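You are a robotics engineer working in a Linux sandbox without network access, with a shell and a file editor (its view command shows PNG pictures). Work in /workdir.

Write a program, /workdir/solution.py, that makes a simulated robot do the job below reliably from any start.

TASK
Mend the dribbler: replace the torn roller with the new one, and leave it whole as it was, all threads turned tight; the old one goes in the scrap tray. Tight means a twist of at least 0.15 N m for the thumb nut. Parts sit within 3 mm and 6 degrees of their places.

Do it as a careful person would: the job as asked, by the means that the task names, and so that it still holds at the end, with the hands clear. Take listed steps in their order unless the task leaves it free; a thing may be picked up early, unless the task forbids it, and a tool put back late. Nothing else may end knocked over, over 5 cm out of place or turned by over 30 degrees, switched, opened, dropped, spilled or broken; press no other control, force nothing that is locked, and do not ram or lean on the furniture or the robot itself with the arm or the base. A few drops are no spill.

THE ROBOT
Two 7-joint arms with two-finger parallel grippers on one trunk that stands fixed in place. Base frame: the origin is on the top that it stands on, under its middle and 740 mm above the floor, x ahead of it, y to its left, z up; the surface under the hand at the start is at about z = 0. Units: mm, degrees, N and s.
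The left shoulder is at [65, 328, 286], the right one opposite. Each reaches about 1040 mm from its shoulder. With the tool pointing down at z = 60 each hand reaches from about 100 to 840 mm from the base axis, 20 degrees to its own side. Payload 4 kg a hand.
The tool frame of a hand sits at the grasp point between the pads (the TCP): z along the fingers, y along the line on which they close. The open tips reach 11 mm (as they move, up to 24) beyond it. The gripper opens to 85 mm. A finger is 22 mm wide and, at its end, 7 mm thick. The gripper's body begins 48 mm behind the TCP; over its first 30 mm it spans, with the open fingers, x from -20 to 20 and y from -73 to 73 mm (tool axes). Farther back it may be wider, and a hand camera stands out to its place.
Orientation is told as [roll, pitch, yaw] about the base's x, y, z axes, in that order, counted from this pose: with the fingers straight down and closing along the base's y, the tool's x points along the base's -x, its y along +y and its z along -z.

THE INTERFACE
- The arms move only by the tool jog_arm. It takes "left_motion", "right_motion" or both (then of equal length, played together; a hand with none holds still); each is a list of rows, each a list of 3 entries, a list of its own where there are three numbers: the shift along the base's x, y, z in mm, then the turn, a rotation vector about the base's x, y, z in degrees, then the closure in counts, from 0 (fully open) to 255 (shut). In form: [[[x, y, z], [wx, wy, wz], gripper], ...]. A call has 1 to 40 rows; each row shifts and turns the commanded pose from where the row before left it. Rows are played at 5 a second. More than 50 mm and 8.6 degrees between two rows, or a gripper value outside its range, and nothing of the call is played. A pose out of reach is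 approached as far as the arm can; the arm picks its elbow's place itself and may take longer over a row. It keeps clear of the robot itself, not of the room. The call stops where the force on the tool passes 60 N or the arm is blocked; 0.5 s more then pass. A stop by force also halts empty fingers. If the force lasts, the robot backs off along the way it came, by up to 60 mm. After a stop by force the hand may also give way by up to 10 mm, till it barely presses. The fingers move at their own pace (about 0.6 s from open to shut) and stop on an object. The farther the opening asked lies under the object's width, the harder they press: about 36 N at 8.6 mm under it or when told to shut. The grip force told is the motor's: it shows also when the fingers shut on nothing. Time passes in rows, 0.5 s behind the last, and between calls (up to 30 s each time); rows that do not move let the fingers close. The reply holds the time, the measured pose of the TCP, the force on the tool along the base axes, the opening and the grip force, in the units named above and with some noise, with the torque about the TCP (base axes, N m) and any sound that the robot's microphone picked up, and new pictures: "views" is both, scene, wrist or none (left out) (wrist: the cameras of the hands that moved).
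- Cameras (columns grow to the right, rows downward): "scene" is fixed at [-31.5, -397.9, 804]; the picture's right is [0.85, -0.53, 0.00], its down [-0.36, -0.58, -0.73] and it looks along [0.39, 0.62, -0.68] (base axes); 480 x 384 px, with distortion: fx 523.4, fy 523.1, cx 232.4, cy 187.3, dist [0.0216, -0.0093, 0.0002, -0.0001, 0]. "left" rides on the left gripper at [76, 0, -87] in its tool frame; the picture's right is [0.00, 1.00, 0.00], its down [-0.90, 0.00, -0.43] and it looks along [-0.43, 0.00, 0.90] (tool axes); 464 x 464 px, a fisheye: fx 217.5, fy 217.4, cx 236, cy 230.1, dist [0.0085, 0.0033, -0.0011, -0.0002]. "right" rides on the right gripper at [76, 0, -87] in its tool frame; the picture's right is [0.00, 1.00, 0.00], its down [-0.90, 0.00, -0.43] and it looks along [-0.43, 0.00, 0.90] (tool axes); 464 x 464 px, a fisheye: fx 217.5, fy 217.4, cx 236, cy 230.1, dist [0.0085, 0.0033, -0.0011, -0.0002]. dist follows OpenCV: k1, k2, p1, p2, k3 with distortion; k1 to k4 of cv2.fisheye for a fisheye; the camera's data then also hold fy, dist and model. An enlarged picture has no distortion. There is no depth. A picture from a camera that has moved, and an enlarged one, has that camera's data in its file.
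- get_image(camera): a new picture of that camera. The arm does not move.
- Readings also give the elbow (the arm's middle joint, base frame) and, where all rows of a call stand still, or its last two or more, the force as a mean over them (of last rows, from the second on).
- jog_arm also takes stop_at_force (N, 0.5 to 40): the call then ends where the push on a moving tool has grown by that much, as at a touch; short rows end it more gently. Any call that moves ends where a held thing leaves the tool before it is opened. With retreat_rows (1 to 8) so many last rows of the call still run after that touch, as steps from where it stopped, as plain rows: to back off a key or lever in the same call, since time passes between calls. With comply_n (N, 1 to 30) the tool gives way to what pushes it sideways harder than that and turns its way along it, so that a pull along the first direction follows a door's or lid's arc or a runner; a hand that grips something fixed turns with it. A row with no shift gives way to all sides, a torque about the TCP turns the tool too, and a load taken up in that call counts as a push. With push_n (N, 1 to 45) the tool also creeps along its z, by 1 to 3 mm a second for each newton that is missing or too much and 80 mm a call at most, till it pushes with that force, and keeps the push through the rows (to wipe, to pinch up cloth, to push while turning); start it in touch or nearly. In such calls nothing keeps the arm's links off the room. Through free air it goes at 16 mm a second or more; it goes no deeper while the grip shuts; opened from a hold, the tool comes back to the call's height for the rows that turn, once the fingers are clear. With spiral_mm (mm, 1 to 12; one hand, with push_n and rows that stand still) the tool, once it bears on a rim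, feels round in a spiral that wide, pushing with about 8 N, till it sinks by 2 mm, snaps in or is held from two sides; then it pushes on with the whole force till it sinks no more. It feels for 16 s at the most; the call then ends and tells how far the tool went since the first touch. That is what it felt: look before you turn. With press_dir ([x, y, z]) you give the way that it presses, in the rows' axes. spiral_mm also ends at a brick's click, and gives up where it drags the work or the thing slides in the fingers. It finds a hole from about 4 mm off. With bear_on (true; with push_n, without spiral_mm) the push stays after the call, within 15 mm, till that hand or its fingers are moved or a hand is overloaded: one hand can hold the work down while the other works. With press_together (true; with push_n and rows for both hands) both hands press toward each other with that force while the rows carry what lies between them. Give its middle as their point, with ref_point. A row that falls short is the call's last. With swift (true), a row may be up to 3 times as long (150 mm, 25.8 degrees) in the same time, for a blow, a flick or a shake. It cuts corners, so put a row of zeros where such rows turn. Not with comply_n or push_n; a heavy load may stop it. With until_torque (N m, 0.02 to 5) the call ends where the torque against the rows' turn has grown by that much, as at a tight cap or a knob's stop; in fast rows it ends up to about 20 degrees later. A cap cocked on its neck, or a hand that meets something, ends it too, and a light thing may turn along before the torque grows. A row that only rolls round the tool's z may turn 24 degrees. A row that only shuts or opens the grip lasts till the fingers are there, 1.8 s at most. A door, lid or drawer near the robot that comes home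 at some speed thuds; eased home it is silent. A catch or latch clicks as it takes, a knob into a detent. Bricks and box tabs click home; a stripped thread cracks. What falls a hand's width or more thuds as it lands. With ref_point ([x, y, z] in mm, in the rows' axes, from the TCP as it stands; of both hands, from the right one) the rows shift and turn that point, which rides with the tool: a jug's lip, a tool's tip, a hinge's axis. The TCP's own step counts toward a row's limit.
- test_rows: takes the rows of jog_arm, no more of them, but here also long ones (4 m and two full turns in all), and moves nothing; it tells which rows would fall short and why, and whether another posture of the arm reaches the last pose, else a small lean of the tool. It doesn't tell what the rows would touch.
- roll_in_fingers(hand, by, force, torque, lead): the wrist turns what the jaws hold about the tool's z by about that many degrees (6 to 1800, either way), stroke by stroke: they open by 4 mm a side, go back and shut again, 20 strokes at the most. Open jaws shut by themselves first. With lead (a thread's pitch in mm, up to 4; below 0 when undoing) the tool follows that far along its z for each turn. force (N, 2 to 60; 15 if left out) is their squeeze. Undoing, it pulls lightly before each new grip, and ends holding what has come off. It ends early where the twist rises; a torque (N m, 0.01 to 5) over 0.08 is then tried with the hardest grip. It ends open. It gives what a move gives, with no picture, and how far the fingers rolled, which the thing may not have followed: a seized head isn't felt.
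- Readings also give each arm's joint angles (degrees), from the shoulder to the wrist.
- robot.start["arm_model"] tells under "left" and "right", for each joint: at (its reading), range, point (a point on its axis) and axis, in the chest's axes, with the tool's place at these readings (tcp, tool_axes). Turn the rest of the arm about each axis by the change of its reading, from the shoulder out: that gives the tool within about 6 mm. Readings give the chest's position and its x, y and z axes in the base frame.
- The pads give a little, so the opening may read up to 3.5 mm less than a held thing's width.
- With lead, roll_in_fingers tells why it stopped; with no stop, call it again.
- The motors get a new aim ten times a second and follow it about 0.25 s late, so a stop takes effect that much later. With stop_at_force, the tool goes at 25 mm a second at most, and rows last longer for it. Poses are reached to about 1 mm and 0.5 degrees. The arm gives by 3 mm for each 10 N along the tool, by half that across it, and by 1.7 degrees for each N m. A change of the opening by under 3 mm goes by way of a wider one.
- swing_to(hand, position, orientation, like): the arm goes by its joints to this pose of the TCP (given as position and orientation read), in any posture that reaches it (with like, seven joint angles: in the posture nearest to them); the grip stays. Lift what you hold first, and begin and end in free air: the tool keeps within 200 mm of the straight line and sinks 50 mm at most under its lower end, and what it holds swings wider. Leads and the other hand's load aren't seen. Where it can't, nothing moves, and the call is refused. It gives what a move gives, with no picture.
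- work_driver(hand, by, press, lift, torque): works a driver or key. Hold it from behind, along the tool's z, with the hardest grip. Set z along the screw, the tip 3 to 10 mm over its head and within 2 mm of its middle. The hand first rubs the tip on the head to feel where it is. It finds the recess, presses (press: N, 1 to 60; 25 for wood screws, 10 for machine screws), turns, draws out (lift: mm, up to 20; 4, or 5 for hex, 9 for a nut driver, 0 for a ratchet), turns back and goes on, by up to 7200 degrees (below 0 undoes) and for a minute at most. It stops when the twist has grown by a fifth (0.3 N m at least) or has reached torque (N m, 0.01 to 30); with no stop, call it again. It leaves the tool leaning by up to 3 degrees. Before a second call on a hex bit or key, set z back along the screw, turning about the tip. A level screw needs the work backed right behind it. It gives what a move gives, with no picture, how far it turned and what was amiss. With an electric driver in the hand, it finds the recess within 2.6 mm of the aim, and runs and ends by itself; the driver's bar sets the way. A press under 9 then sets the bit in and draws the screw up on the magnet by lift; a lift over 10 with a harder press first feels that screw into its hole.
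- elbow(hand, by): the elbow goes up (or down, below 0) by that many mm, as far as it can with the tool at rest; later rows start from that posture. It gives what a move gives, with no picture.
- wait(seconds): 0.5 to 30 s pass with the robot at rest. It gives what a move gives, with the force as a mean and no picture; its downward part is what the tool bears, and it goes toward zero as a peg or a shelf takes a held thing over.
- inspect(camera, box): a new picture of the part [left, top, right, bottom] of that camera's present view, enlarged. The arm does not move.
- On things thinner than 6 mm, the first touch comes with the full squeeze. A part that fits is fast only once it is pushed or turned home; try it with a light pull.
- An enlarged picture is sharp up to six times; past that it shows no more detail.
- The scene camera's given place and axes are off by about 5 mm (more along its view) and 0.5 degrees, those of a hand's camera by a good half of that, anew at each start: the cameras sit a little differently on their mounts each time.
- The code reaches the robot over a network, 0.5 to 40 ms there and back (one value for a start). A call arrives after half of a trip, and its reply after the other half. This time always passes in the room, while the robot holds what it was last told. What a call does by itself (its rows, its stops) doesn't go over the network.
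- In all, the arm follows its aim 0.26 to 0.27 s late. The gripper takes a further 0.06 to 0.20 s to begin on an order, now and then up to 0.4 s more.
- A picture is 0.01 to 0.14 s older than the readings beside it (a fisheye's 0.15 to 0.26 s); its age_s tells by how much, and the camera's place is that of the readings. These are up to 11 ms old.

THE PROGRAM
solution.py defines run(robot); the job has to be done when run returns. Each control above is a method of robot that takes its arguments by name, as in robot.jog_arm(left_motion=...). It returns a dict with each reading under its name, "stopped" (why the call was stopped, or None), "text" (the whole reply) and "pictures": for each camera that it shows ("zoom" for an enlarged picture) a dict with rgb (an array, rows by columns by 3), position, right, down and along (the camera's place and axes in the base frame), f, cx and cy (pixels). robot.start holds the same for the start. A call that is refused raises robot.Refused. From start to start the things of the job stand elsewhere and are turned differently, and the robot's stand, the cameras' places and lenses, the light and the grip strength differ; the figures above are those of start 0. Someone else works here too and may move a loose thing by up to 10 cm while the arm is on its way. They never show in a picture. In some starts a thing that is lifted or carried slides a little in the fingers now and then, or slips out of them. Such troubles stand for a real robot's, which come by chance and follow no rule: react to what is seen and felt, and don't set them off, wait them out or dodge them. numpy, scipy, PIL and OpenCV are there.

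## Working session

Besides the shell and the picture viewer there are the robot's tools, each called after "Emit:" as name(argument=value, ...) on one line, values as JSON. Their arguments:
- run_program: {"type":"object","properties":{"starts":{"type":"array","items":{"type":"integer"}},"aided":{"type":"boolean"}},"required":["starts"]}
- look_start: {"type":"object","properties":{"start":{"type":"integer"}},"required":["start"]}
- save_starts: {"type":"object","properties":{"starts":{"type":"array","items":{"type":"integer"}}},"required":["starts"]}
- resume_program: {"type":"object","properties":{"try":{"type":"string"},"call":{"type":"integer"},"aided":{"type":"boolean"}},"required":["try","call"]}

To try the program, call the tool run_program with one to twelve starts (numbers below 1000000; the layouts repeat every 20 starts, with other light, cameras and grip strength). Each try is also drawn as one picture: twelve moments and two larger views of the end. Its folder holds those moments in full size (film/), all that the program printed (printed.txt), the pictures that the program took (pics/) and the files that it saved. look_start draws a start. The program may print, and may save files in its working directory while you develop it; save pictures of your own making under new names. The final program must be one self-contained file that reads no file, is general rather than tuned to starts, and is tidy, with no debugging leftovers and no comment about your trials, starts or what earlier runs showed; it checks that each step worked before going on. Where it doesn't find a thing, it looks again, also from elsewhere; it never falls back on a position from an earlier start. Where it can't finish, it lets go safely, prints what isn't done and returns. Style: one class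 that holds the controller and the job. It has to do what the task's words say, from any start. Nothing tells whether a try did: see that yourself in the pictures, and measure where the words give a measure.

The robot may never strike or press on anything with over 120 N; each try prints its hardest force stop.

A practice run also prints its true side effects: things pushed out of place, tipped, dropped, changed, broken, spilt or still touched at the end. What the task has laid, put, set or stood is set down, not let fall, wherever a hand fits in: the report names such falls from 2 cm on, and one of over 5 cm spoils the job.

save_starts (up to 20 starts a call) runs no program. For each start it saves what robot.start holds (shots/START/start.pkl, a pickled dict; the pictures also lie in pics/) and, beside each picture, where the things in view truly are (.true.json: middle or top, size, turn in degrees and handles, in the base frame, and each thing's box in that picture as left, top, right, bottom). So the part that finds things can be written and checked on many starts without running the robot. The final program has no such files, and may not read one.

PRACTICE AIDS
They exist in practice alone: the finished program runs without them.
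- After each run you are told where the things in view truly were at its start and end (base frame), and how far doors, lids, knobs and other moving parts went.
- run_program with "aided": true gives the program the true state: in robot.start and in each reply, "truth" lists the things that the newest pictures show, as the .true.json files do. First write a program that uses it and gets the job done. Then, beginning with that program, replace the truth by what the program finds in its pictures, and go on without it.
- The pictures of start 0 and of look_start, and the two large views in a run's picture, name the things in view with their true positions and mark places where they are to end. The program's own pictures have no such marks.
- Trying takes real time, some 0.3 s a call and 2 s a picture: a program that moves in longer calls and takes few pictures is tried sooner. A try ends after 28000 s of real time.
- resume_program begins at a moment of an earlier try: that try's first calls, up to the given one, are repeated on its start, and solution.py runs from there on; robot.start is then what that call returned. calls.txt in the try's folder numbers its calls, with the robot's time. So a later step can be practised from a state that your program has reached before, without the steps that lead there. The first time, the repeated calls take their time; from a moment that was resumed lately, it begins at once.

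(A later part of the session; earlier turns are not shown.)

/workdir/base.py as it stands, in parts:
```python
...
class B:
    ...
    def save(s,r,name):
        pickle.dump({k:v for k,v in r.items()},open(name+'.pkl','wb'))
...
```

View /workdir/pics/m.png

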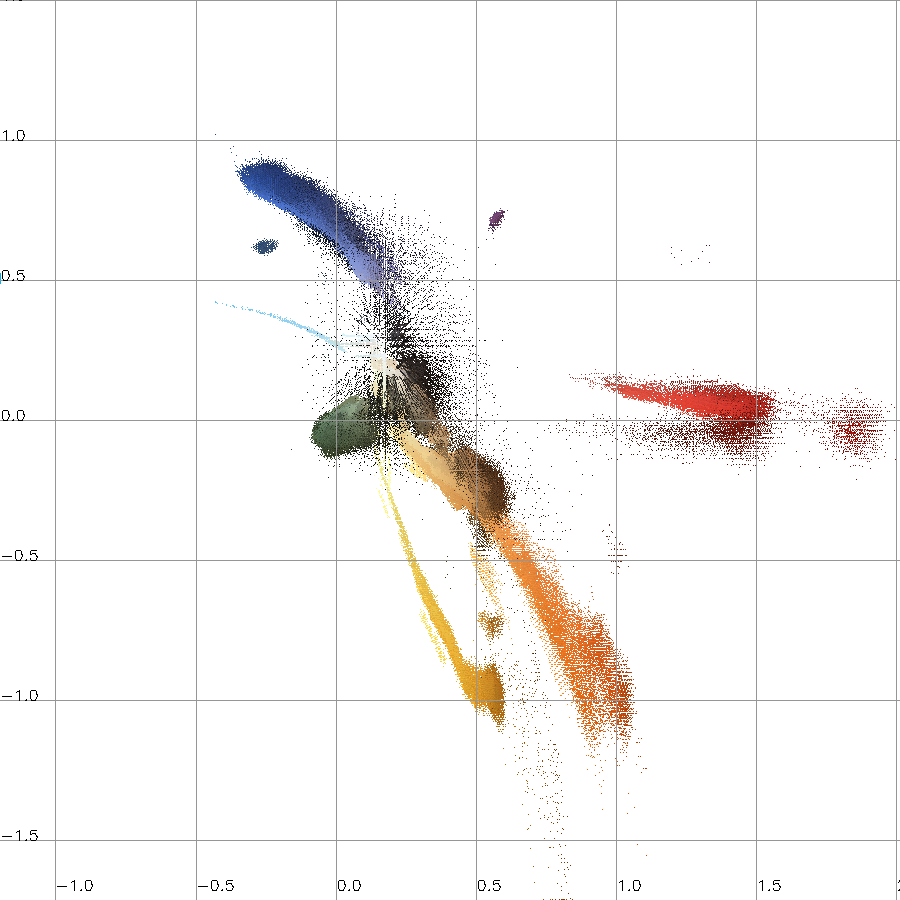

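```bash
cd /workdir; cat > v1.py <<'E'
import numpy as np, cv2, pickle
from types import SimpleNamespace
from scipy.spatial.transform import Rotation
from scipy.optimize import least_squares
np.set_printoptions(precision=2,suppress=True,linewidth=170)
def turn(v): return Rotation.from_rotvec(v,degrees=True).as_matrix()
def camera(picture, tint, mount=np.zeros(7)):
    axes = Rotation.from_matrix(np.column_stack([picture[k] for k in ('right','down','along')])).as_matrix()
    return SimpleNamespace(rgb=picture['rgb'], tint=tint, axes=axes@turn(mount[3:6]), place=picture['position']+axes@mount[:3],
        f=np.array([picture['f'],picture.get('fy',picture['f'])])*(1+mount[6]/100), centre=np.array([picture['cx'],picture['cy']]),
        dist=picture['dist'] if picture.get('model')=='fisheye' else None)
def project(cam, points):
    q=(np.asarray(points,float)-cam.place)@cam.axes
    if cam.dist is None: return q[...,:2]/np.maximum(q[...,2:],1)*cam.f+cam.centre
    r=np.hypot(q[...,0],q[...,1])+1e-9; a=np.arctan2(r,q[...,2])
    return q[...,:2]*(a*np.polyval([*cam.dist[::-1],1],a*a)/r)[...,None]*cam.f+cam.centre
def sample(img,px):
    px=px.astype(np.float32)
    return cv2.remap(img,px[...,0],px[...,1],cv2.INTER_LINEAR)
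def box(u0,u1,v0,v1,z0,z1): return np.array([[u,v,z] for u in (u0,u1) for v in (v0,v1) for z in (z0,z1)],float)
def ring(r,z,n=24,u=0,v=0):
    a=np.arange(n)*2*np.pi/n
    return np.c_[u+r*np.cos(a),v+r*np.sin(a),np.full(n,z)]
def outline(cam,P,gap=4):
    px=project(cam,P); h=cv2.convexHull(px.astype(np.float32),returnPoints=False).ravel()
    a,b=h,np.roll(h,-1)
    d=px[b]-px[a]; L=np.linalg.norm(d,axis=1); ends=np.cumsum(L)
    s=np.arange(gap/2,ends[-1],gap); k=np.searchsorted(ends,s)
    w=1-(ends[k]-s)/L[k]
    n=np.c_[d[k,1],-d[k,0]]/L[k,None]
    n*=np.sign(np.sum(n*(px[a[k]]-px[h].mean(0)),1))[:,None]
    W=np.zeros((len(s),len(P))); W[np.arange(len(s)),a[k]]=1-w; W[np.arange(len(s)),b[k]]=w
    return W,n
MODE=[0]
def edges(cam,feat,pts,nor,reach):
    t=np.arange(-reach-3,reach+3.01,.5)
    xy=pts[:,None]+nor[:,None]*t[None,:,None]
    col=sample(cam.rgb.astype(np.float32),xy)
    f=feat(*chroma(col,cam.tint))
    step=f[:,:-10]-f[:,10:]
    g=f[:,4:-6]-f[:,6:-4]
    k=np.argmax((g+0.5*step)[:,1:-1]-0.1*np.abs(t[6:-6])/reach,1)+6
    i=np.arange(len(pts))
    win=f[i[:,None],k[:,None]+np.arange(-6,7)]
    a=win[:,:2].mean(1); b=win[:,-2:].mean(1)
    al=(win-b[:,None])/np.maximum(a-b,1e-3)[:,None]
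    if MODE[0]:
        win=col[i[:,None],k[:,None]+np.arange(-6,7)]
        if MODE[0]==2: win=win**2/255
        ca=win[:,:2].mean(1); cb=win[:,-2:].mean(1); d=ca-cb
        al=np.einsum('nkc,nc->nk',win-cb[:,None],d)/np.maximum((d*d).sum(1),1)[:,None]
    pos=t[k]-2.25+.5*np.clip(al[:,2:-2],0,1).sum(1)
    ok=(a-b>.5)&(xy.min((1,2))>0)&(xy.max((1,2))<463)
    return pts+nor*pos[:,None],ok
def logs(c): 
    l=np.log(np.asarray(c,np.float32)+8); return l[...,0]-l[...,1],l[...,2]-l[...,1]
def ramp(x,a,b): return np.clip((x-a)/(b-a),0,1)
def table_tint(rgb):
    r,b=logs(rgb[60:250,100:360].reshape(-1,3)); m=(r<-.04)&(b<-.12)&(rgb[60:250,100:360,1].ravel()>50)
    return np.array([np.median(r[m]),np.median(b[m])])
def chroma(c,tint):
    r,b=logs(c); return r-tint[0],b-tint[1]
def notgreen(r,b): return ramp(np.hypot(r,b),.06,.26)
def warm(r,b): return ramp(r,.05,.32)
def blue(r,b): return ramp(b-r,0,.6)
def orange(r,b): return ramp(r,.4,.8)*ramp(-b,.1,.5)*ramp(r+.5*b,.05,.3)
def ori(rpy): return Rotation.from_euler('xyz',rpy,degrees=True).as_matrix()@np.diag([-1.,1,-1])
def place(P,x,y,a): return P@turn([0,0,a]).T+[x,y,0]
def fit(scene,x0,sig,reaches,centre=None):
    """scene(x)->[(cam,points,feat)]"""
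    x=np.array(x0,float); centre=x.copy() if centre is None else centre
    for reach in reaches:
        M=[]
        for cam,P,feat in scene(x):
            W,n=outline(cam,P); hit,ok=edges(cam,feat,project(cam,W@P),n,reach)
            M.append((W[ok],n[ok],hit[ok]))
        def res(x):
            return np.concatenate([np.sum((project(cam,W@P)-hit)*n,1) for (cam,P,_),(W,n,hit) in zip(scene(x),M)])
        for it in range(4):
            r=res(x); J=np.stack([(res(x+e)-r)/.01 for e in np.eye(len(x))*.01],1)
            w=1/(1+(r/max(reach/5,.6))**2) if it or reach<8 else np.ones(len(r))
            A=J.T@(J*w[:,None])+np.diag(1/sig**2)
            x=x-np.linalg.solve(A,J.T@(w*r)+(x-centre)/sig**2)
    return x,res(x),M,np.sqrt(np.diag(np.linalg.inv(A)))
def draw(scene,x,M,scale=2):
    out={}
    for (cam,P,_),(W,n,hit) in zip(scene(x),M):
        im=out.setdefault(id(cam.rgb),cv2.resize(cam.rgb,None,fx=scale,fy=scale,interpolation=cv2.INTER_CUBIC))
        for p in project(cam,outline(cam,P,3)[0]@P): cv2.circle(im,tuple(np.round((p+.5)*scale-.5).astype(int)),0,(255,0,255),-1)
        for p in hit: cv2.circle(im,tuple(np.round((p+.5)*scale-.5).astype(int)),1,(0,255,255),-1)
    return list(out.values())
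E
cat > t5.py <<'E'
from v1 import *
from PIL import Image
import time,sys
T={0:(360,100,0),2:(324.9,-99,45),12:(361,-134,45),17:(310,50,0)}
for mode in (0,1,2):
  MODE[0]=mode; X=[]
  for s in (0,2,3,6,10,12,17,19):
    st,L=pickle.load(open(f'runs/008_start{s}/data.pkl','rb'))
    tint=table_tint(st['pictures']['right']['rgb'])
    pics=[r['pictures']['zoom'] for n,r,l in L[1:5]]
    t=T.get(s,T[0])
    def scene(x):
        plate=place(box(x[10],x[11],-x[12],x[12],0,x[13]),*x[:3]); br=place(box(-x[14],x[14],-x[15],x[15],46,55),*x[:3])
        out=[]
        for p in pics:
            c=camera(p,tint,x[3:10]); out+=[(c,plate,warm),(c,br,blue)]
        return out
    x0=np.r_[t,np.zeros(7),-60,40,80,9,23,54]
    sig=np.r_[10,10,5,3,3,3,.5,.5,.5,.01,5,5,5,2,.5,.01]
    t0=time.time()
    x,r,M,sd=fit(scene,x0,sig,(16,8,4,3))
    print(s,x[:3]-t,x[3:9],x[10:],len(r),np.median(abs(r)).round(2),round(time.time()-t0,1))
    if s==0 and mode==0: Image.fromarray(np.hstack(draw(scene,x,M)[1:3])).save('pics/m.png'); print(sd)
    X.append(x)
  print(np.mean(X,0))
E
python3 t5.py
```

```text
0 [-0.18 -0.29 -0.07] [-1.69  4.79 -2.45  0.04  0.05  0.39] [-56.27  46.48  81.6    5.8   22.92  54.  ] 1240 0.21 0.8
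[0.03 0.03 0.46 0.37 0.43 0.23 0.13 0.21 0.42 0.01 0.22 0.18 0.32 0.81 0.04 0.01]
2 [ 0.64 -0.14  0.88] [-2.17  2.6  -0.37  0.06  0.51 -0.73] [-55.76  45.93  80.82   7.99  22.75  54.  ] 1222 0.33 0.9
3 [-0.71 -0.35 -1.19] [ 0.68  3.74  1.71 -0.37 -0.66  0.92] [-55.37  45.79  80.26   8.8   22.83  54.  ] 1273 0.25 1.6
6 [1.3  0.14 1.37] [ 0.1  -0.52 -1.17 -0.38  0.25 -1.17] [-55.48  46.15  80.64   8.36  22.79  54.  ] 1186 0.24 1.5
10 [ 0.37 -0.61 -1.01] [ 0.91  1.67  1.74 -0.17 -0.54  0.56] [-55.63  45.87  80.66   8.66  22.88  54.  ] 1269 0.28 0.7
12 [-1.15 -0.77  0.74] [-0.15  0.26 -1.52 -0.32  0.65 -0.52] [-55.83  46.07  81.13   6.31  22.81  54.  ] 1211 0.18 0.8
17 [-0.27  0.49  0.3 ] [ 0.6   0.21 -1.27 -0.04  0.01 -0.04] [-56.11  46.47  81.4    7.59  22.86  54.  ] 1248 0.26 0.8
19 [-0.18  0.82  0.61] [-2.14 -1.99 -1.54  0.32  0.45 -0.11] [-55.85  46.22  81.11   6.99  22.82  54.  ] 1148 0.23 0.8
[349.46  39.54  11.45  -0.48   1.34  -0.61  -0.11   0.09  -0.09  -0.   -55.79  46.12  80.95   7.56  22.83  54.  ]
0 [-0.24 -0.36 -0.2 ] [-1.72  3.76 -1.68 -0.19  0.02  0.52] [-55.19  45.18  80.28   6.75  22.95  54.  ] 1236 0.15 0.9
2 [ 0.66 -0.27  0.92] [-2.19  2.07  0.23 -0.04  0.53 -0.76] [-54.86  44.95  79.81   8.29  22.84  54.  ] 1217 0.25 0.8
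3 [-0.79 -0.39 -1.42] [ 0.76  3.    2.4  -0.51 -0.73  1.11] [-54.57  44.59  79.39   8.83  22.92  54.  ] 1269 0.18 0.7
6 [1.29 0.05 1.61] [-0.45 -1.11 -0.53 -0.53  0.45 -1.37] [-54.51  44.81  79.47   8.93  22.82  54.  ] 1185 0.18 0.8
10 [ 0.3  -0.71 -1.33] [ 1.02  0.47  2.49 -0.45 -0.66  0.84] [-54.54  44.57  79.33   9.32  22.91  54.  ] 1269 0.22 1.1
12 [-1.   -0.82  1.12] [-0.12  0.08 -1.12 -0.38  0.74 -0.89] [-55.04  44.84  79.99   7.5   22.92  54.  ] 1210 0.11 1.0
17 [-0.28  0.48  0.21] [ 0.36 -0.58 -0.45 -0.21  0.05  0.05] [-55.    45.08  80.     8.13  22.9   54.  ] 1239 0.12 1.3
19 [-0.19  0.74  0.65] [-2.39 -2.67 -0.87  0.16  0.53 -0.18] [-54.97  44.91  79.91   7.66  22.83  54.  ] 1139 0.1 0.9
[349.46  39.46  11.45  -0.59   0.63   0.06  -0.27   0.12  -0.08  -0.   -54.84  44.87  79.77   8.18  22.89  54.  ]
0 [-0.29 -0.36 -0.18] [-1.72  3.55 -1.56 -0.22  0.03  0.51] [-55.12  45.21  80.27   6.43  22.9   54.  ] 1233 0.15 0.8
2 [ 0.67 -0.27  1.01] [-2.11  2.08  0.21 -0.04  0.53 -0.86] [-54.84  44.91  79.82   8.06  22.84  54.  ] 1216 0.23 0.8
3 [-0.83 -0.4  -1.38] [ 0.77  2.81  2.55 -0.54 -0.72  1.07] [-54.54  44.62  79.41   8.43  22.89  54.  ] 1269 0.2 1.4
6 [1.24 0.04 1.63] [-0.45 -1.23 -0.37 -0.53  0.46 -1.39] [-54.44  44.84  79.47   8.52  22.77  54.  ] 1186 0.17 1.0
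10 [ 0.29 -0.7  -1.32] [ 1.    0.34  2.65 -0.47 -0.66  0.83] [-54.44  44.5   79.22   9.22  22.81  54.  ] 1266 0.2 0.9
12 [-1.   -0.81  1.16] [ 0.04 -0.06 -1.17 -0.41  0.71 -0.94] [-55.03  44.82  80.01   7.32  22.92  54.  ] 1209 0.11 1.0
17 [-0.34  0.48  0.2 ] [ 0.43 -0.76 -0.19 -0.22  0.03  0.05] [-54.94  45.13  80.02   7.52  22.85  54.  ] 1240 0.11 0.8
19 [-0.23  0.72  0.62] [-2.31 -2.75 -0.84  0.16  0.5  -0.15] [-54.98  44.98  80.     7.16  22.79  54.  ] 1140 0.1 0.8
[349.43  39.46  11.47  -0.54   0.5    0.16  -0.28   0.11  -0.11  -0.   -54.79  44.88  79.78   7.83  22.85  54.  ]
```

View /workdir/pics/m.png

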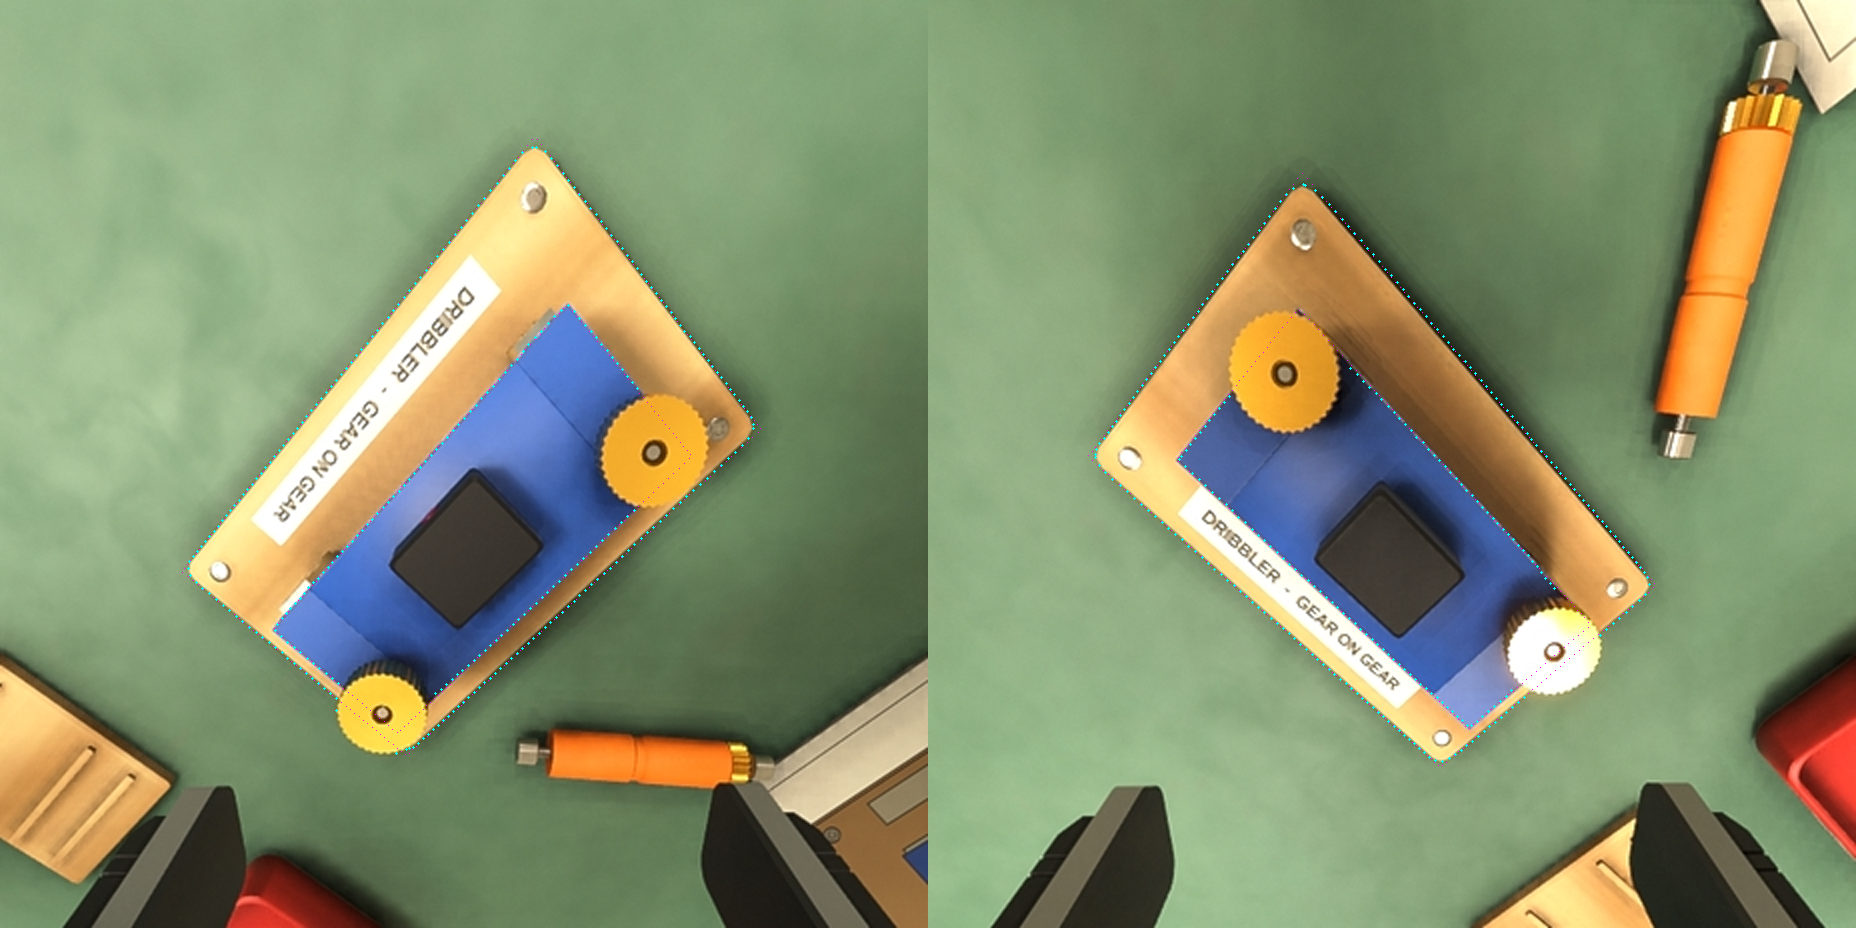

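```bash
cd /workdir; cat > t6.py <<'E'
from v1 import *
T={0:(360,100,0),2:(324.9,-99,45),12:(361,-134,45),17:(310,50,0)}
a=np.radians(25.47)
M0=np.array([[0,1,0],[-np.cos(a),0,-np.sin(a)],[-np.sin(a),0,np.cos(a)]]).T
for s in (0,3,6,17):
    st,L=pickle.load(open(f'runs/008_start{s}/data.pkl','rb'))
    print(s)
    for n,r,last in [('st',{'pictures':{'r':st['pictures']['right']}},st)]+L:
        p=list(r['pictures'].values())[0]; c=camera(p,0); R=ori(last['right_orientation'])
        print('  ',n,last['right_position'],last['right_orientation'],c.place-last['right_position']-R@[76.35,0,-85.7],Rotation.from_matrix(c.axes@M0.T@R.T).as_rotvec(degrees=True))
MODE[0]=1
for s in (0,2,3,6,10,12,17,19):
  for use in (0,1):
    st,L=pickle.load(open(f'runs/008_start{s}/data.pkl','rb'))
    tint=table_tint(st['pictures']['right']['rgb'])
    pics=[dict(r['pictures']['zoom']) for n,r,l in L[1:5]]
    if use:
        for p,(n,r,last) in zip(pics,L[1:5]):
            R=ori(last['right_orientation']); p['position']=last['right_position']+R@[76.35,0,-85.7]; p['right'],p['down'],p['along']=(R@M0).T
    t=T.get(s,T[0])
    def scene(x):
        plate=place(box(-55,45,-80,80,0,8),*x[:3]); br=place(box(-22.9,22.9,-53.9,53.9,46,55),*x[:3])
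        out=[]
        for p in pics:
            c=camera(p,tint,x[3:10]); out+=[(c,plate,warm),(c,br,blue)]
        return out
    x0=np.r_[t,np.zeros(7)]
    sig=np.r_[10,10,5,3,3,3,.5,.5,.5,1]
    x,r,M,sd=fit(scene,x0,sig,(16,8,4,3))
    print(s,use,x[:3]-t,x[3:],len(r),np.median(abs(r)).round(2))
print(sd)
E
python3 t6.py
```

```text
0
   st [360.7, -106.6, 349.5] [0.0, 0.0, 0.0] [-0.35 -0.6   0.2 ] [ 0.03 -0.05  0.03]
   over [349.3, 29.3, 329.6] [0.0, 0.0, 0.0] [-0.25 -0.5   0.1 ] [ 0.03 -0.05  0.04]
   cal0 [386.0, 123.9, 140.8] [0.2, 0.0, 45.1] [-0.32 -0.31  0.4 ] [ 0.03 -0.07 -0.03]
   cal1 [383.8, 75.7, 138.6] [-0.1, 0.1, -45.3] [-0.41 -0.47  0.47] [ 0.03 -0.01  0.04]
   cal2 [337.1, 75.8, 141.1] [-0.2, 0.0, -135.0] [-0.3  -0.58  0.4 ] [0.01 0.01 0.06]
   cal3 [334.7, 124.2, 138.7] [0.2, -0.1, 134.9] [-0.41 -0.32  0.43] [0.02 0.05 0.06]
   roller [460.8, 82.5, 168.4] [-0.1, -0.1, -0.1] [-0.4  -0.48  0.23] [ 0.02 -0.07  0.03]
3
   st [443.2, -122.8, 325.5] [0.0, 0.0, 0.0] [-0.85 -0.4  -0.3 ] [0.01 0.05 0.06]
   over [352.4, 28.4, 328.4] [0.0, 0.0, 0.0] [-0.95 -0.5  -0.1 ] [0.01 0.04 0.06]
   cal0 [383.1, 128.0, 139.6] [-0.1, -0.1, 44.9] [-0.71 -0.81 -0.37] [0.   0.04 0.06]
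   cal1 [383.8, 73.6, 141.2] [0.1, 0.0, -45.0] [-0.81 -0.08 -0.4 ] [0.02 0.02 0.07]
   cal2 [335.4, 74.8, 141.0] [0.1, 0.1, -134.8] [-0.69 -0.07 -0.43] [-0.05  0.08  0.08]
   cal3 [335.5, 125.4, 139.0] [-0.2, -0.1, 134.9] [-0.49 -0.8  -0.07] [-0.05  0.04  0.04]
   roller [415.6, 90.7, 169.3] [0.0, -0.1, 0.0] [-0.9  -0.7  -0.37] [-0.03  0.02  0.08]
6
   st [447.8, -104.5, 292.0] [0.0, 0.0, 0.0] [ 0.65  0.   -0.2 ] [ 0.09 -0.13  0.1 ]
   over [348.2, 30.4, 330.8] [0.0, 0.0, 0.0] [ 0.85  0.3  -0.2 ] [ 0.08 -0.13  0.08]
   cal0 [383.9, 123.4, 139.2] [0.1, 0.2, 44.8] [ 0.76 -0.11 -0.07] [ 0.06 -0.13  0.11]
   cal1 [387.4, 76.9, 140.7] [-0.1, -0.3, -44.7] [ 0.78 -0.03 -0.2 ] [ 0.05 -0.13  0.16]
   cal2 [335.5, 74.1, 140.0] [-0.1, -0.1, -135.0] [ 0.6  -0.19 -0.07] [ 0.1  -0.12  0.18]
   cal3 [336.7, 125.5, 138.9] [0.0, 0.0, 135.1] [ 0.42 -0.01  0.  ] [ 0.1  -0.12  0.15]
   roller [415.5, 26.2, 170.4] [0.1, 0.0, -0.2] [ 0.95 -0.02 -0.1 ] [ 0.05 -0.15  0.08]
17
   st [427.3, -169.7, 355.0] [0.0, 0.0, 0.0] [-0.35  0.    0.2 ] [ 0.15 -0.08 -0.09]
   over [298.3, -20.8, 330.1] [0.0, 0.0, 0.0] [-0.35  0.1   0.1 ] [ 0.13 -0.09 -0.07]
   cal0 [334.4, 76.0, 140.4] [-0.1, -0.1, 44.9] [-0.51  0.19  0.33] [ 0.13  0.03 -0.09]
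   cal1 [336.5, 24.7, 139.9] [0.1, 0.1, -44.9] [-0.52  0.22  0.47] [ 0.07 -0.02 -0.06]
   cal2 [285.6, 25.0, 140.2] [0.1, 0.0, -134.9] [-0.69 -0.09  0.4 ] [ 0.16 -0.01 -0.03]
   cal3 [284.7, 73.5, 140.4] [-0.3, -0.1, 134.9] [-0.48  0.2   0.33] [ 0.13 -0.02 -0.1 ]
   roller [384.4, 147.9, 169.8] [-0.1, -0.1, 0.1] [-0.4   0.08  0.23] [ 0.18 -0.03 -0.04]
0 0 [-0.24 -0.36 -0.14] [-1.77  3.25 -0.72 -0.37  0.05  0.47 -0.67] 1235 0.18
0 1 [ 0.11 -0.03 -0.02] [-1.94  3.58 -1.34 -0.38  0.14  0.34 -0.53] 1234 0.18
2 0 [ 0.71 -0.26  1.01] [-2.14  2.44  0.69  0.05  0.54 -0.85 -0.29] 1218 0.25
2 1 [0.44 0.02 1.9 ] [-3.01  2.24  0.68  0.01  0.92 -1.7  -0.55] 1215 0.29
3 0 [-0.8  -0.39 -1.29] [ 0.8   3.51  4.18 -0.39 -0.71  0.98 -1.27] 1270 0.21
3 1 [-0.01  0.13 -0.91] [ 0.01  3.95  3.17 -0.2  -0.37  0.64 -0.62] 1268 0.26
6 0 [1.36 0.05 1.55] [-0.32 -0.57  0.95 -0.38  0.41 -1.32 -0.99] 1185 0.2
6 1 [ 0.27 -0.15  0.77] [ 0.5  -0.32 -0.16 -0.34  0.08 -0.79 -0.32] 1186 0.16
10 0 [ 0.29 -0.71 -1.27] [ 1.    1.22  4.33 -0.23 -0.64  0.77 -1.14] 1266 0.22
10 1 [ 0.17 -0.02 -1.31] [ 0.96  0.81  4.66 -0.32 -0.7   0.88 -1.24] 1266 0.26
12 0 [-1.08 -0.88  0.88] [-0.13 -0.33  1.04 -0.51  0.69 -0.65 -1.38] 1209 0.14
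12 1 [-0.35 -0.09 -0.5 ] [ 1.24 -0.26  0.18 -0.5   0.05  0.58 -0.87] 1211 0.16
17 0 [-0.26  0.48  0.21] [ 0.33 -0.49 -0.11 -0.17  0.05  0.06 -0.06] 1239 0.12
17 1 [ 0.26 -0.13 -0.14] [ 0.57 -0.46  0.47 -0.22 -0.12  0.43 -0.54] 1239 0.22
19 0 [-0.21  0.75  0.61] [-2.26 -2.83 -0.15  0.09  0.49 -0.15 -0.62] 1141 0.13
19 1 [ 0.01 -0.12 -0.29] [-1.6  -2.69 -0.29  0.09  0.11  0.6  -0.63] 1142 0.17
[0.02 0.04 0.46 0.41 0.2  0.62 0.06 0.2  0.41 0.33]
```

```bash
cd /workdir; cat > t7.py <<'E'
from v1 import *
from PIL import Image
MODE[0]=1
T={0:(360,100,0),2:(324.9,-99,45),12:(361,-134,45),17:(310,50,0)}
a=np.radians(25.47)
M0=np.array([[0,1,0],[-np.cos(a),0,-np.sin(a)],[-np.sin(a),0,np.cos(a)]]).T
def rd(p,last):
    p=dict(p); R=ori(last['right_orientation']); p['position']=last['right_position']+R@[76.35,0,-85.7]; p['right'],p['down'],p['along']=(R@M0).T; return p
ims=[];mounts={}
for s in (0,2,3,12,17):
    st,L=pickle.load(open(f'runs/008_start{s}/data.pkl','rb'))
    tint=table_tint(st['pictures']['right']['rgb'])
    pics=[rd(r['pictures']['zoom'],l) for n,r,l in L[1:6]]
    t=T.get(s,T[0])
    def scene(x):
        plate=place(box(-55,45,-80,80,0,8),*x[:3]); br=place(box(-22.9,22.9,-53.9,53.9,46,55),*x[:3])
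        out=[]
        for p in pics:
            c=camera(p,tint,x[3:10]); out+=[(c,plate,warm),(c,br,blue)]
        return out
    x,r,M,sd=fit(scene,np.r_[t,np.zeros(7)],np.r_[10,10,5,3,3,3,.5,.5,.5,.01],(16,8,4,3))
    print(s,x[:3]-t,x[3:],len(r),np.median(abs(r)).round(2)); mounts[s]=x[3:]
    tr=[q for q in L[5][1]['truth'] if q['name']=='new roller'][0]; print(tr)
    c=camera(pics[4],tint,x[3:])
    # unrolled top view: plane z=9 (silhouette) 
    S,Tt=np.meshgrid(np.arange(-60,60,1/12),np.arange(-13,13,1/12))
    yaw=np.radians(tr['yaw']); ax=np.array([np.cos(yaw),np.sin(yaw),0]); C=np.array(tr['centre'])
    e=c.place-C; e-=ax*(e@ax); e/=np.linalg.norm(e); e2=np.cross(e,ax)
    P=C+S[...,None]*ax+Tt[...,None]*e2
    im=sample(c.rgb,project(c,P)).copy()
    print('eye s',((c.place-C)@ax).round(1),'d',((c.place-C)@e).round(1))
    for k in range(-60,60,5): cv2.line(im,((k+60)*12,0),((k+60)*12,25 if k%10==0 else 12),(0,0,255)); 
    cv2.line(im,(720,0),(720,40),(255,0,0))
    ims.append(im)
pickle.dump(mounts,open('mounts.pkl','wb'))
Image.fromarray(np.vstack(ims)).save('pics/m.png')
E
python3 t7.py
```

```text
0 [ 0.11 -0.02  0.15] [-2.05  3.63 -2.35 -0.37  0.22  0.17 -0.  ] 1460 0.15
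{'name': 'new roller', 'centre': [471.0, 82.0, 9.0], 'size': [97.0, 18.0, 18.0], 'yaw': 40.0, 'tilt': 176, 'foot_top_z': [-1.0, 19.0]}
eye s -65.5 d 254.3
2 [ 0.36 -0.09  0.29] [-1.54  2.22 -0.34  0.06  0.14 -0.28 -0.  ] 1369 0.39
{'name': 'new roller', 'centre': [382.0, 10.0, 9.0], 'size': [97.0, 18.0, 18.0], 'yaw': 153.0, 'tilt': 53, 'foot_top_z': [-4.0, 22.0]}
eye s 75.8 d 251.2
3 [0.01 0.16 0.3 ] [-0.44  4.16  2.06 -0.14  0.08 -0.52 -0.  ] 1691 0.27
{'name': 'new roller', 'centre': [425.0, 90.0, 9.0], 'size': [97.0, 18.0, 18.0], 'yaw': -101.0, 'tilt': 0, 'foot_top_z': [0.0, 18.0]}
eye s 15.3 d 258.4
12 [-0.3  -0.05 -0.03] [ 1.13  0.06 -1.43 -0.43  0.19  0.12 -0.  ] 1411 0.16
{'name': 'new roller', 'centre': [493.0, -121.0, 9.0], 'size': [97.0, 18.0, 18.0], 'yaw': 166.0, 'tilt': 0, 'foot_top_z': [0.0, 18.0]}
eye s 84.0 d 249.4
17 [ 0.26 -0.12  0.02] [ 0.48 -0.35 -0.5  -0.18 -0.06  0.28 -0.  ] 1414 0.21
{'name': 'new roller', 'centre': [395.0, 148.0, 9.0], 'size': [97.0, 18.0, 18.0], 'yaw': -101.0, 'tilt': 0, 'foot_top_z': [0.0, 18.0]}
eye s 16.3 d 261.3
```

View /workdir/pics/m.png

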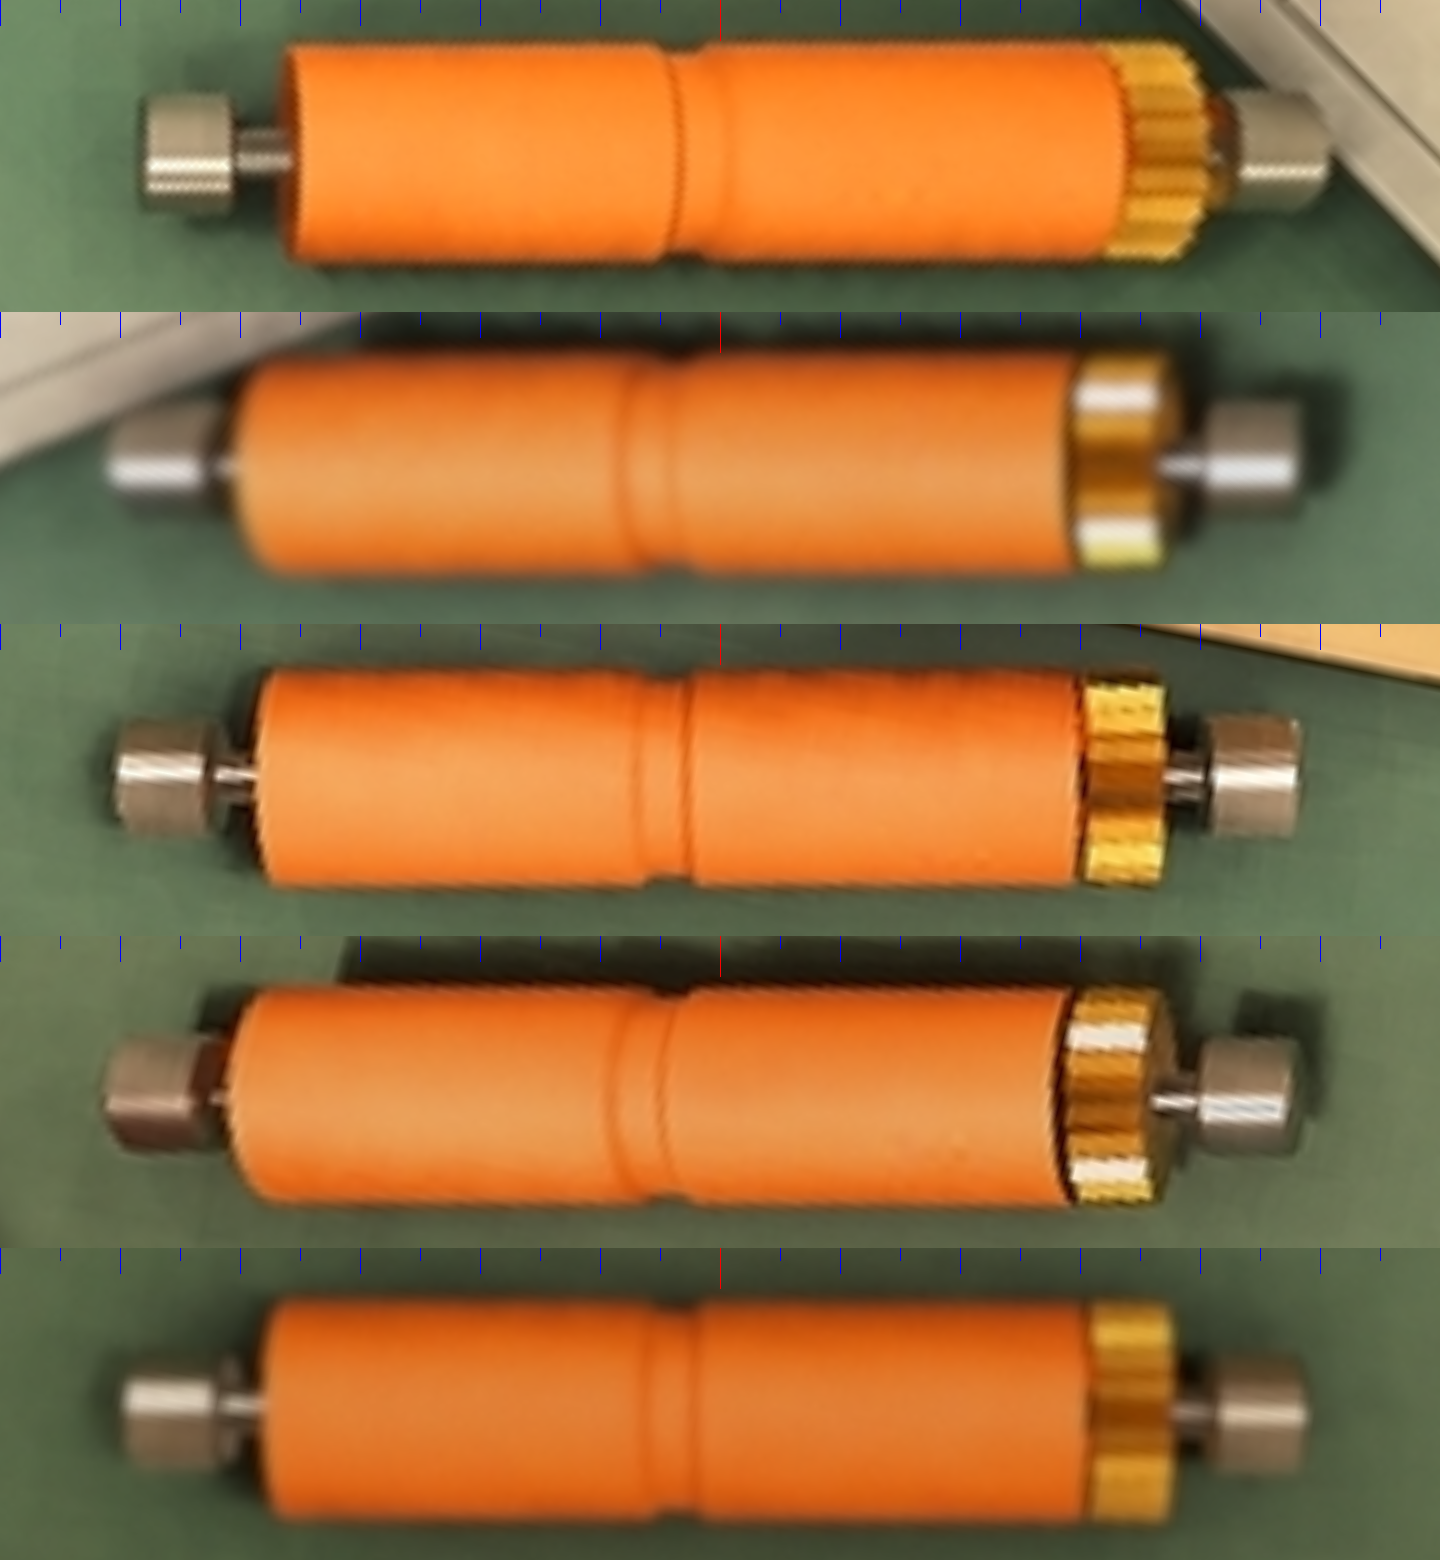

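```bash
cd /workdir; cat > t8.py <<'E'
from v1 import *
from PIL import Image
mounts=pickle.load(open('mounts.pkl','rb'))
def load(f):
    d=pickle.load(open(f'runs/{f}.pkl','rb'))
    if isinstance(d,tuple): d=d[0]
    p=dict(d['pictures']['zoom']); p['position']=p['position']-np.array([-.37,-.44,.35]); return camera(p,0,mounts[0]),d
def wire(im,c,P,col,k=2):
    px=(project(c,P)+.5)*k-.5
    if len(P)==8: E=[(i,j) for i in range(8) for j in range(i) if bin(i^j).count('1')==1]
    else: E=[(i,i-1) for i in range(len(P))]
    for i,j in E: cv2.line(im,tuple((px[i]*8).astype(int)),tuple((px[j]*8).astype(int)),col,1,cv2.LINE_AA,3)
ims=[]
for f in ['007_start0/empty2','007_start0/empty3','007_start0/empty1','006_start0/nonuts']:
    c,d=load(f); im=cv2.resize(c.rgb,None,fx=2,fy=2,interpolation=cv2.INTER_CUBIC)
    o=np.array([360,100,0])
    if 'nonuts' in f:
        wire(im,c,box(-23,23,-54,54,46,55)+o,(255,0,255)); wire(im,c,box(-11,11,-15,15,55,71)+o,(0,255,255))
        for s in (-1,1): wire(im,c,ring(3.5,55,u=12,v=46*s)+o,(0,255,0)); wire(im,c,ring(2.2,68,u=12,v=46*s)+o,(255,0,0))
    else:
        for s in (-1,1):
            wire(im,c,box(-25,21,39*s,53*s,8,46)+o,(255,0,255)); wire(im,c,box(-17.5,-4.5,39*s,49.5*s,46,46)+o,(0,255,0)); wire(im,c,ring(2.2,68,u=12,v=46*s)+o,(255,0,0))
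        wire(im,c,box(-8,8,-27,15,21,21)+o,(0,255,255)); wire(im,c,box(-12,12,-38,-31,21,21)+o,(0,0,255))
    ims.append(im)
Image.fromarray(np.vstack([np.hstack(ims[:2]),np.hstack(ims[2:])])).save('pics/m.png')
E
python3 t8.py
```

```text
(no output)
```

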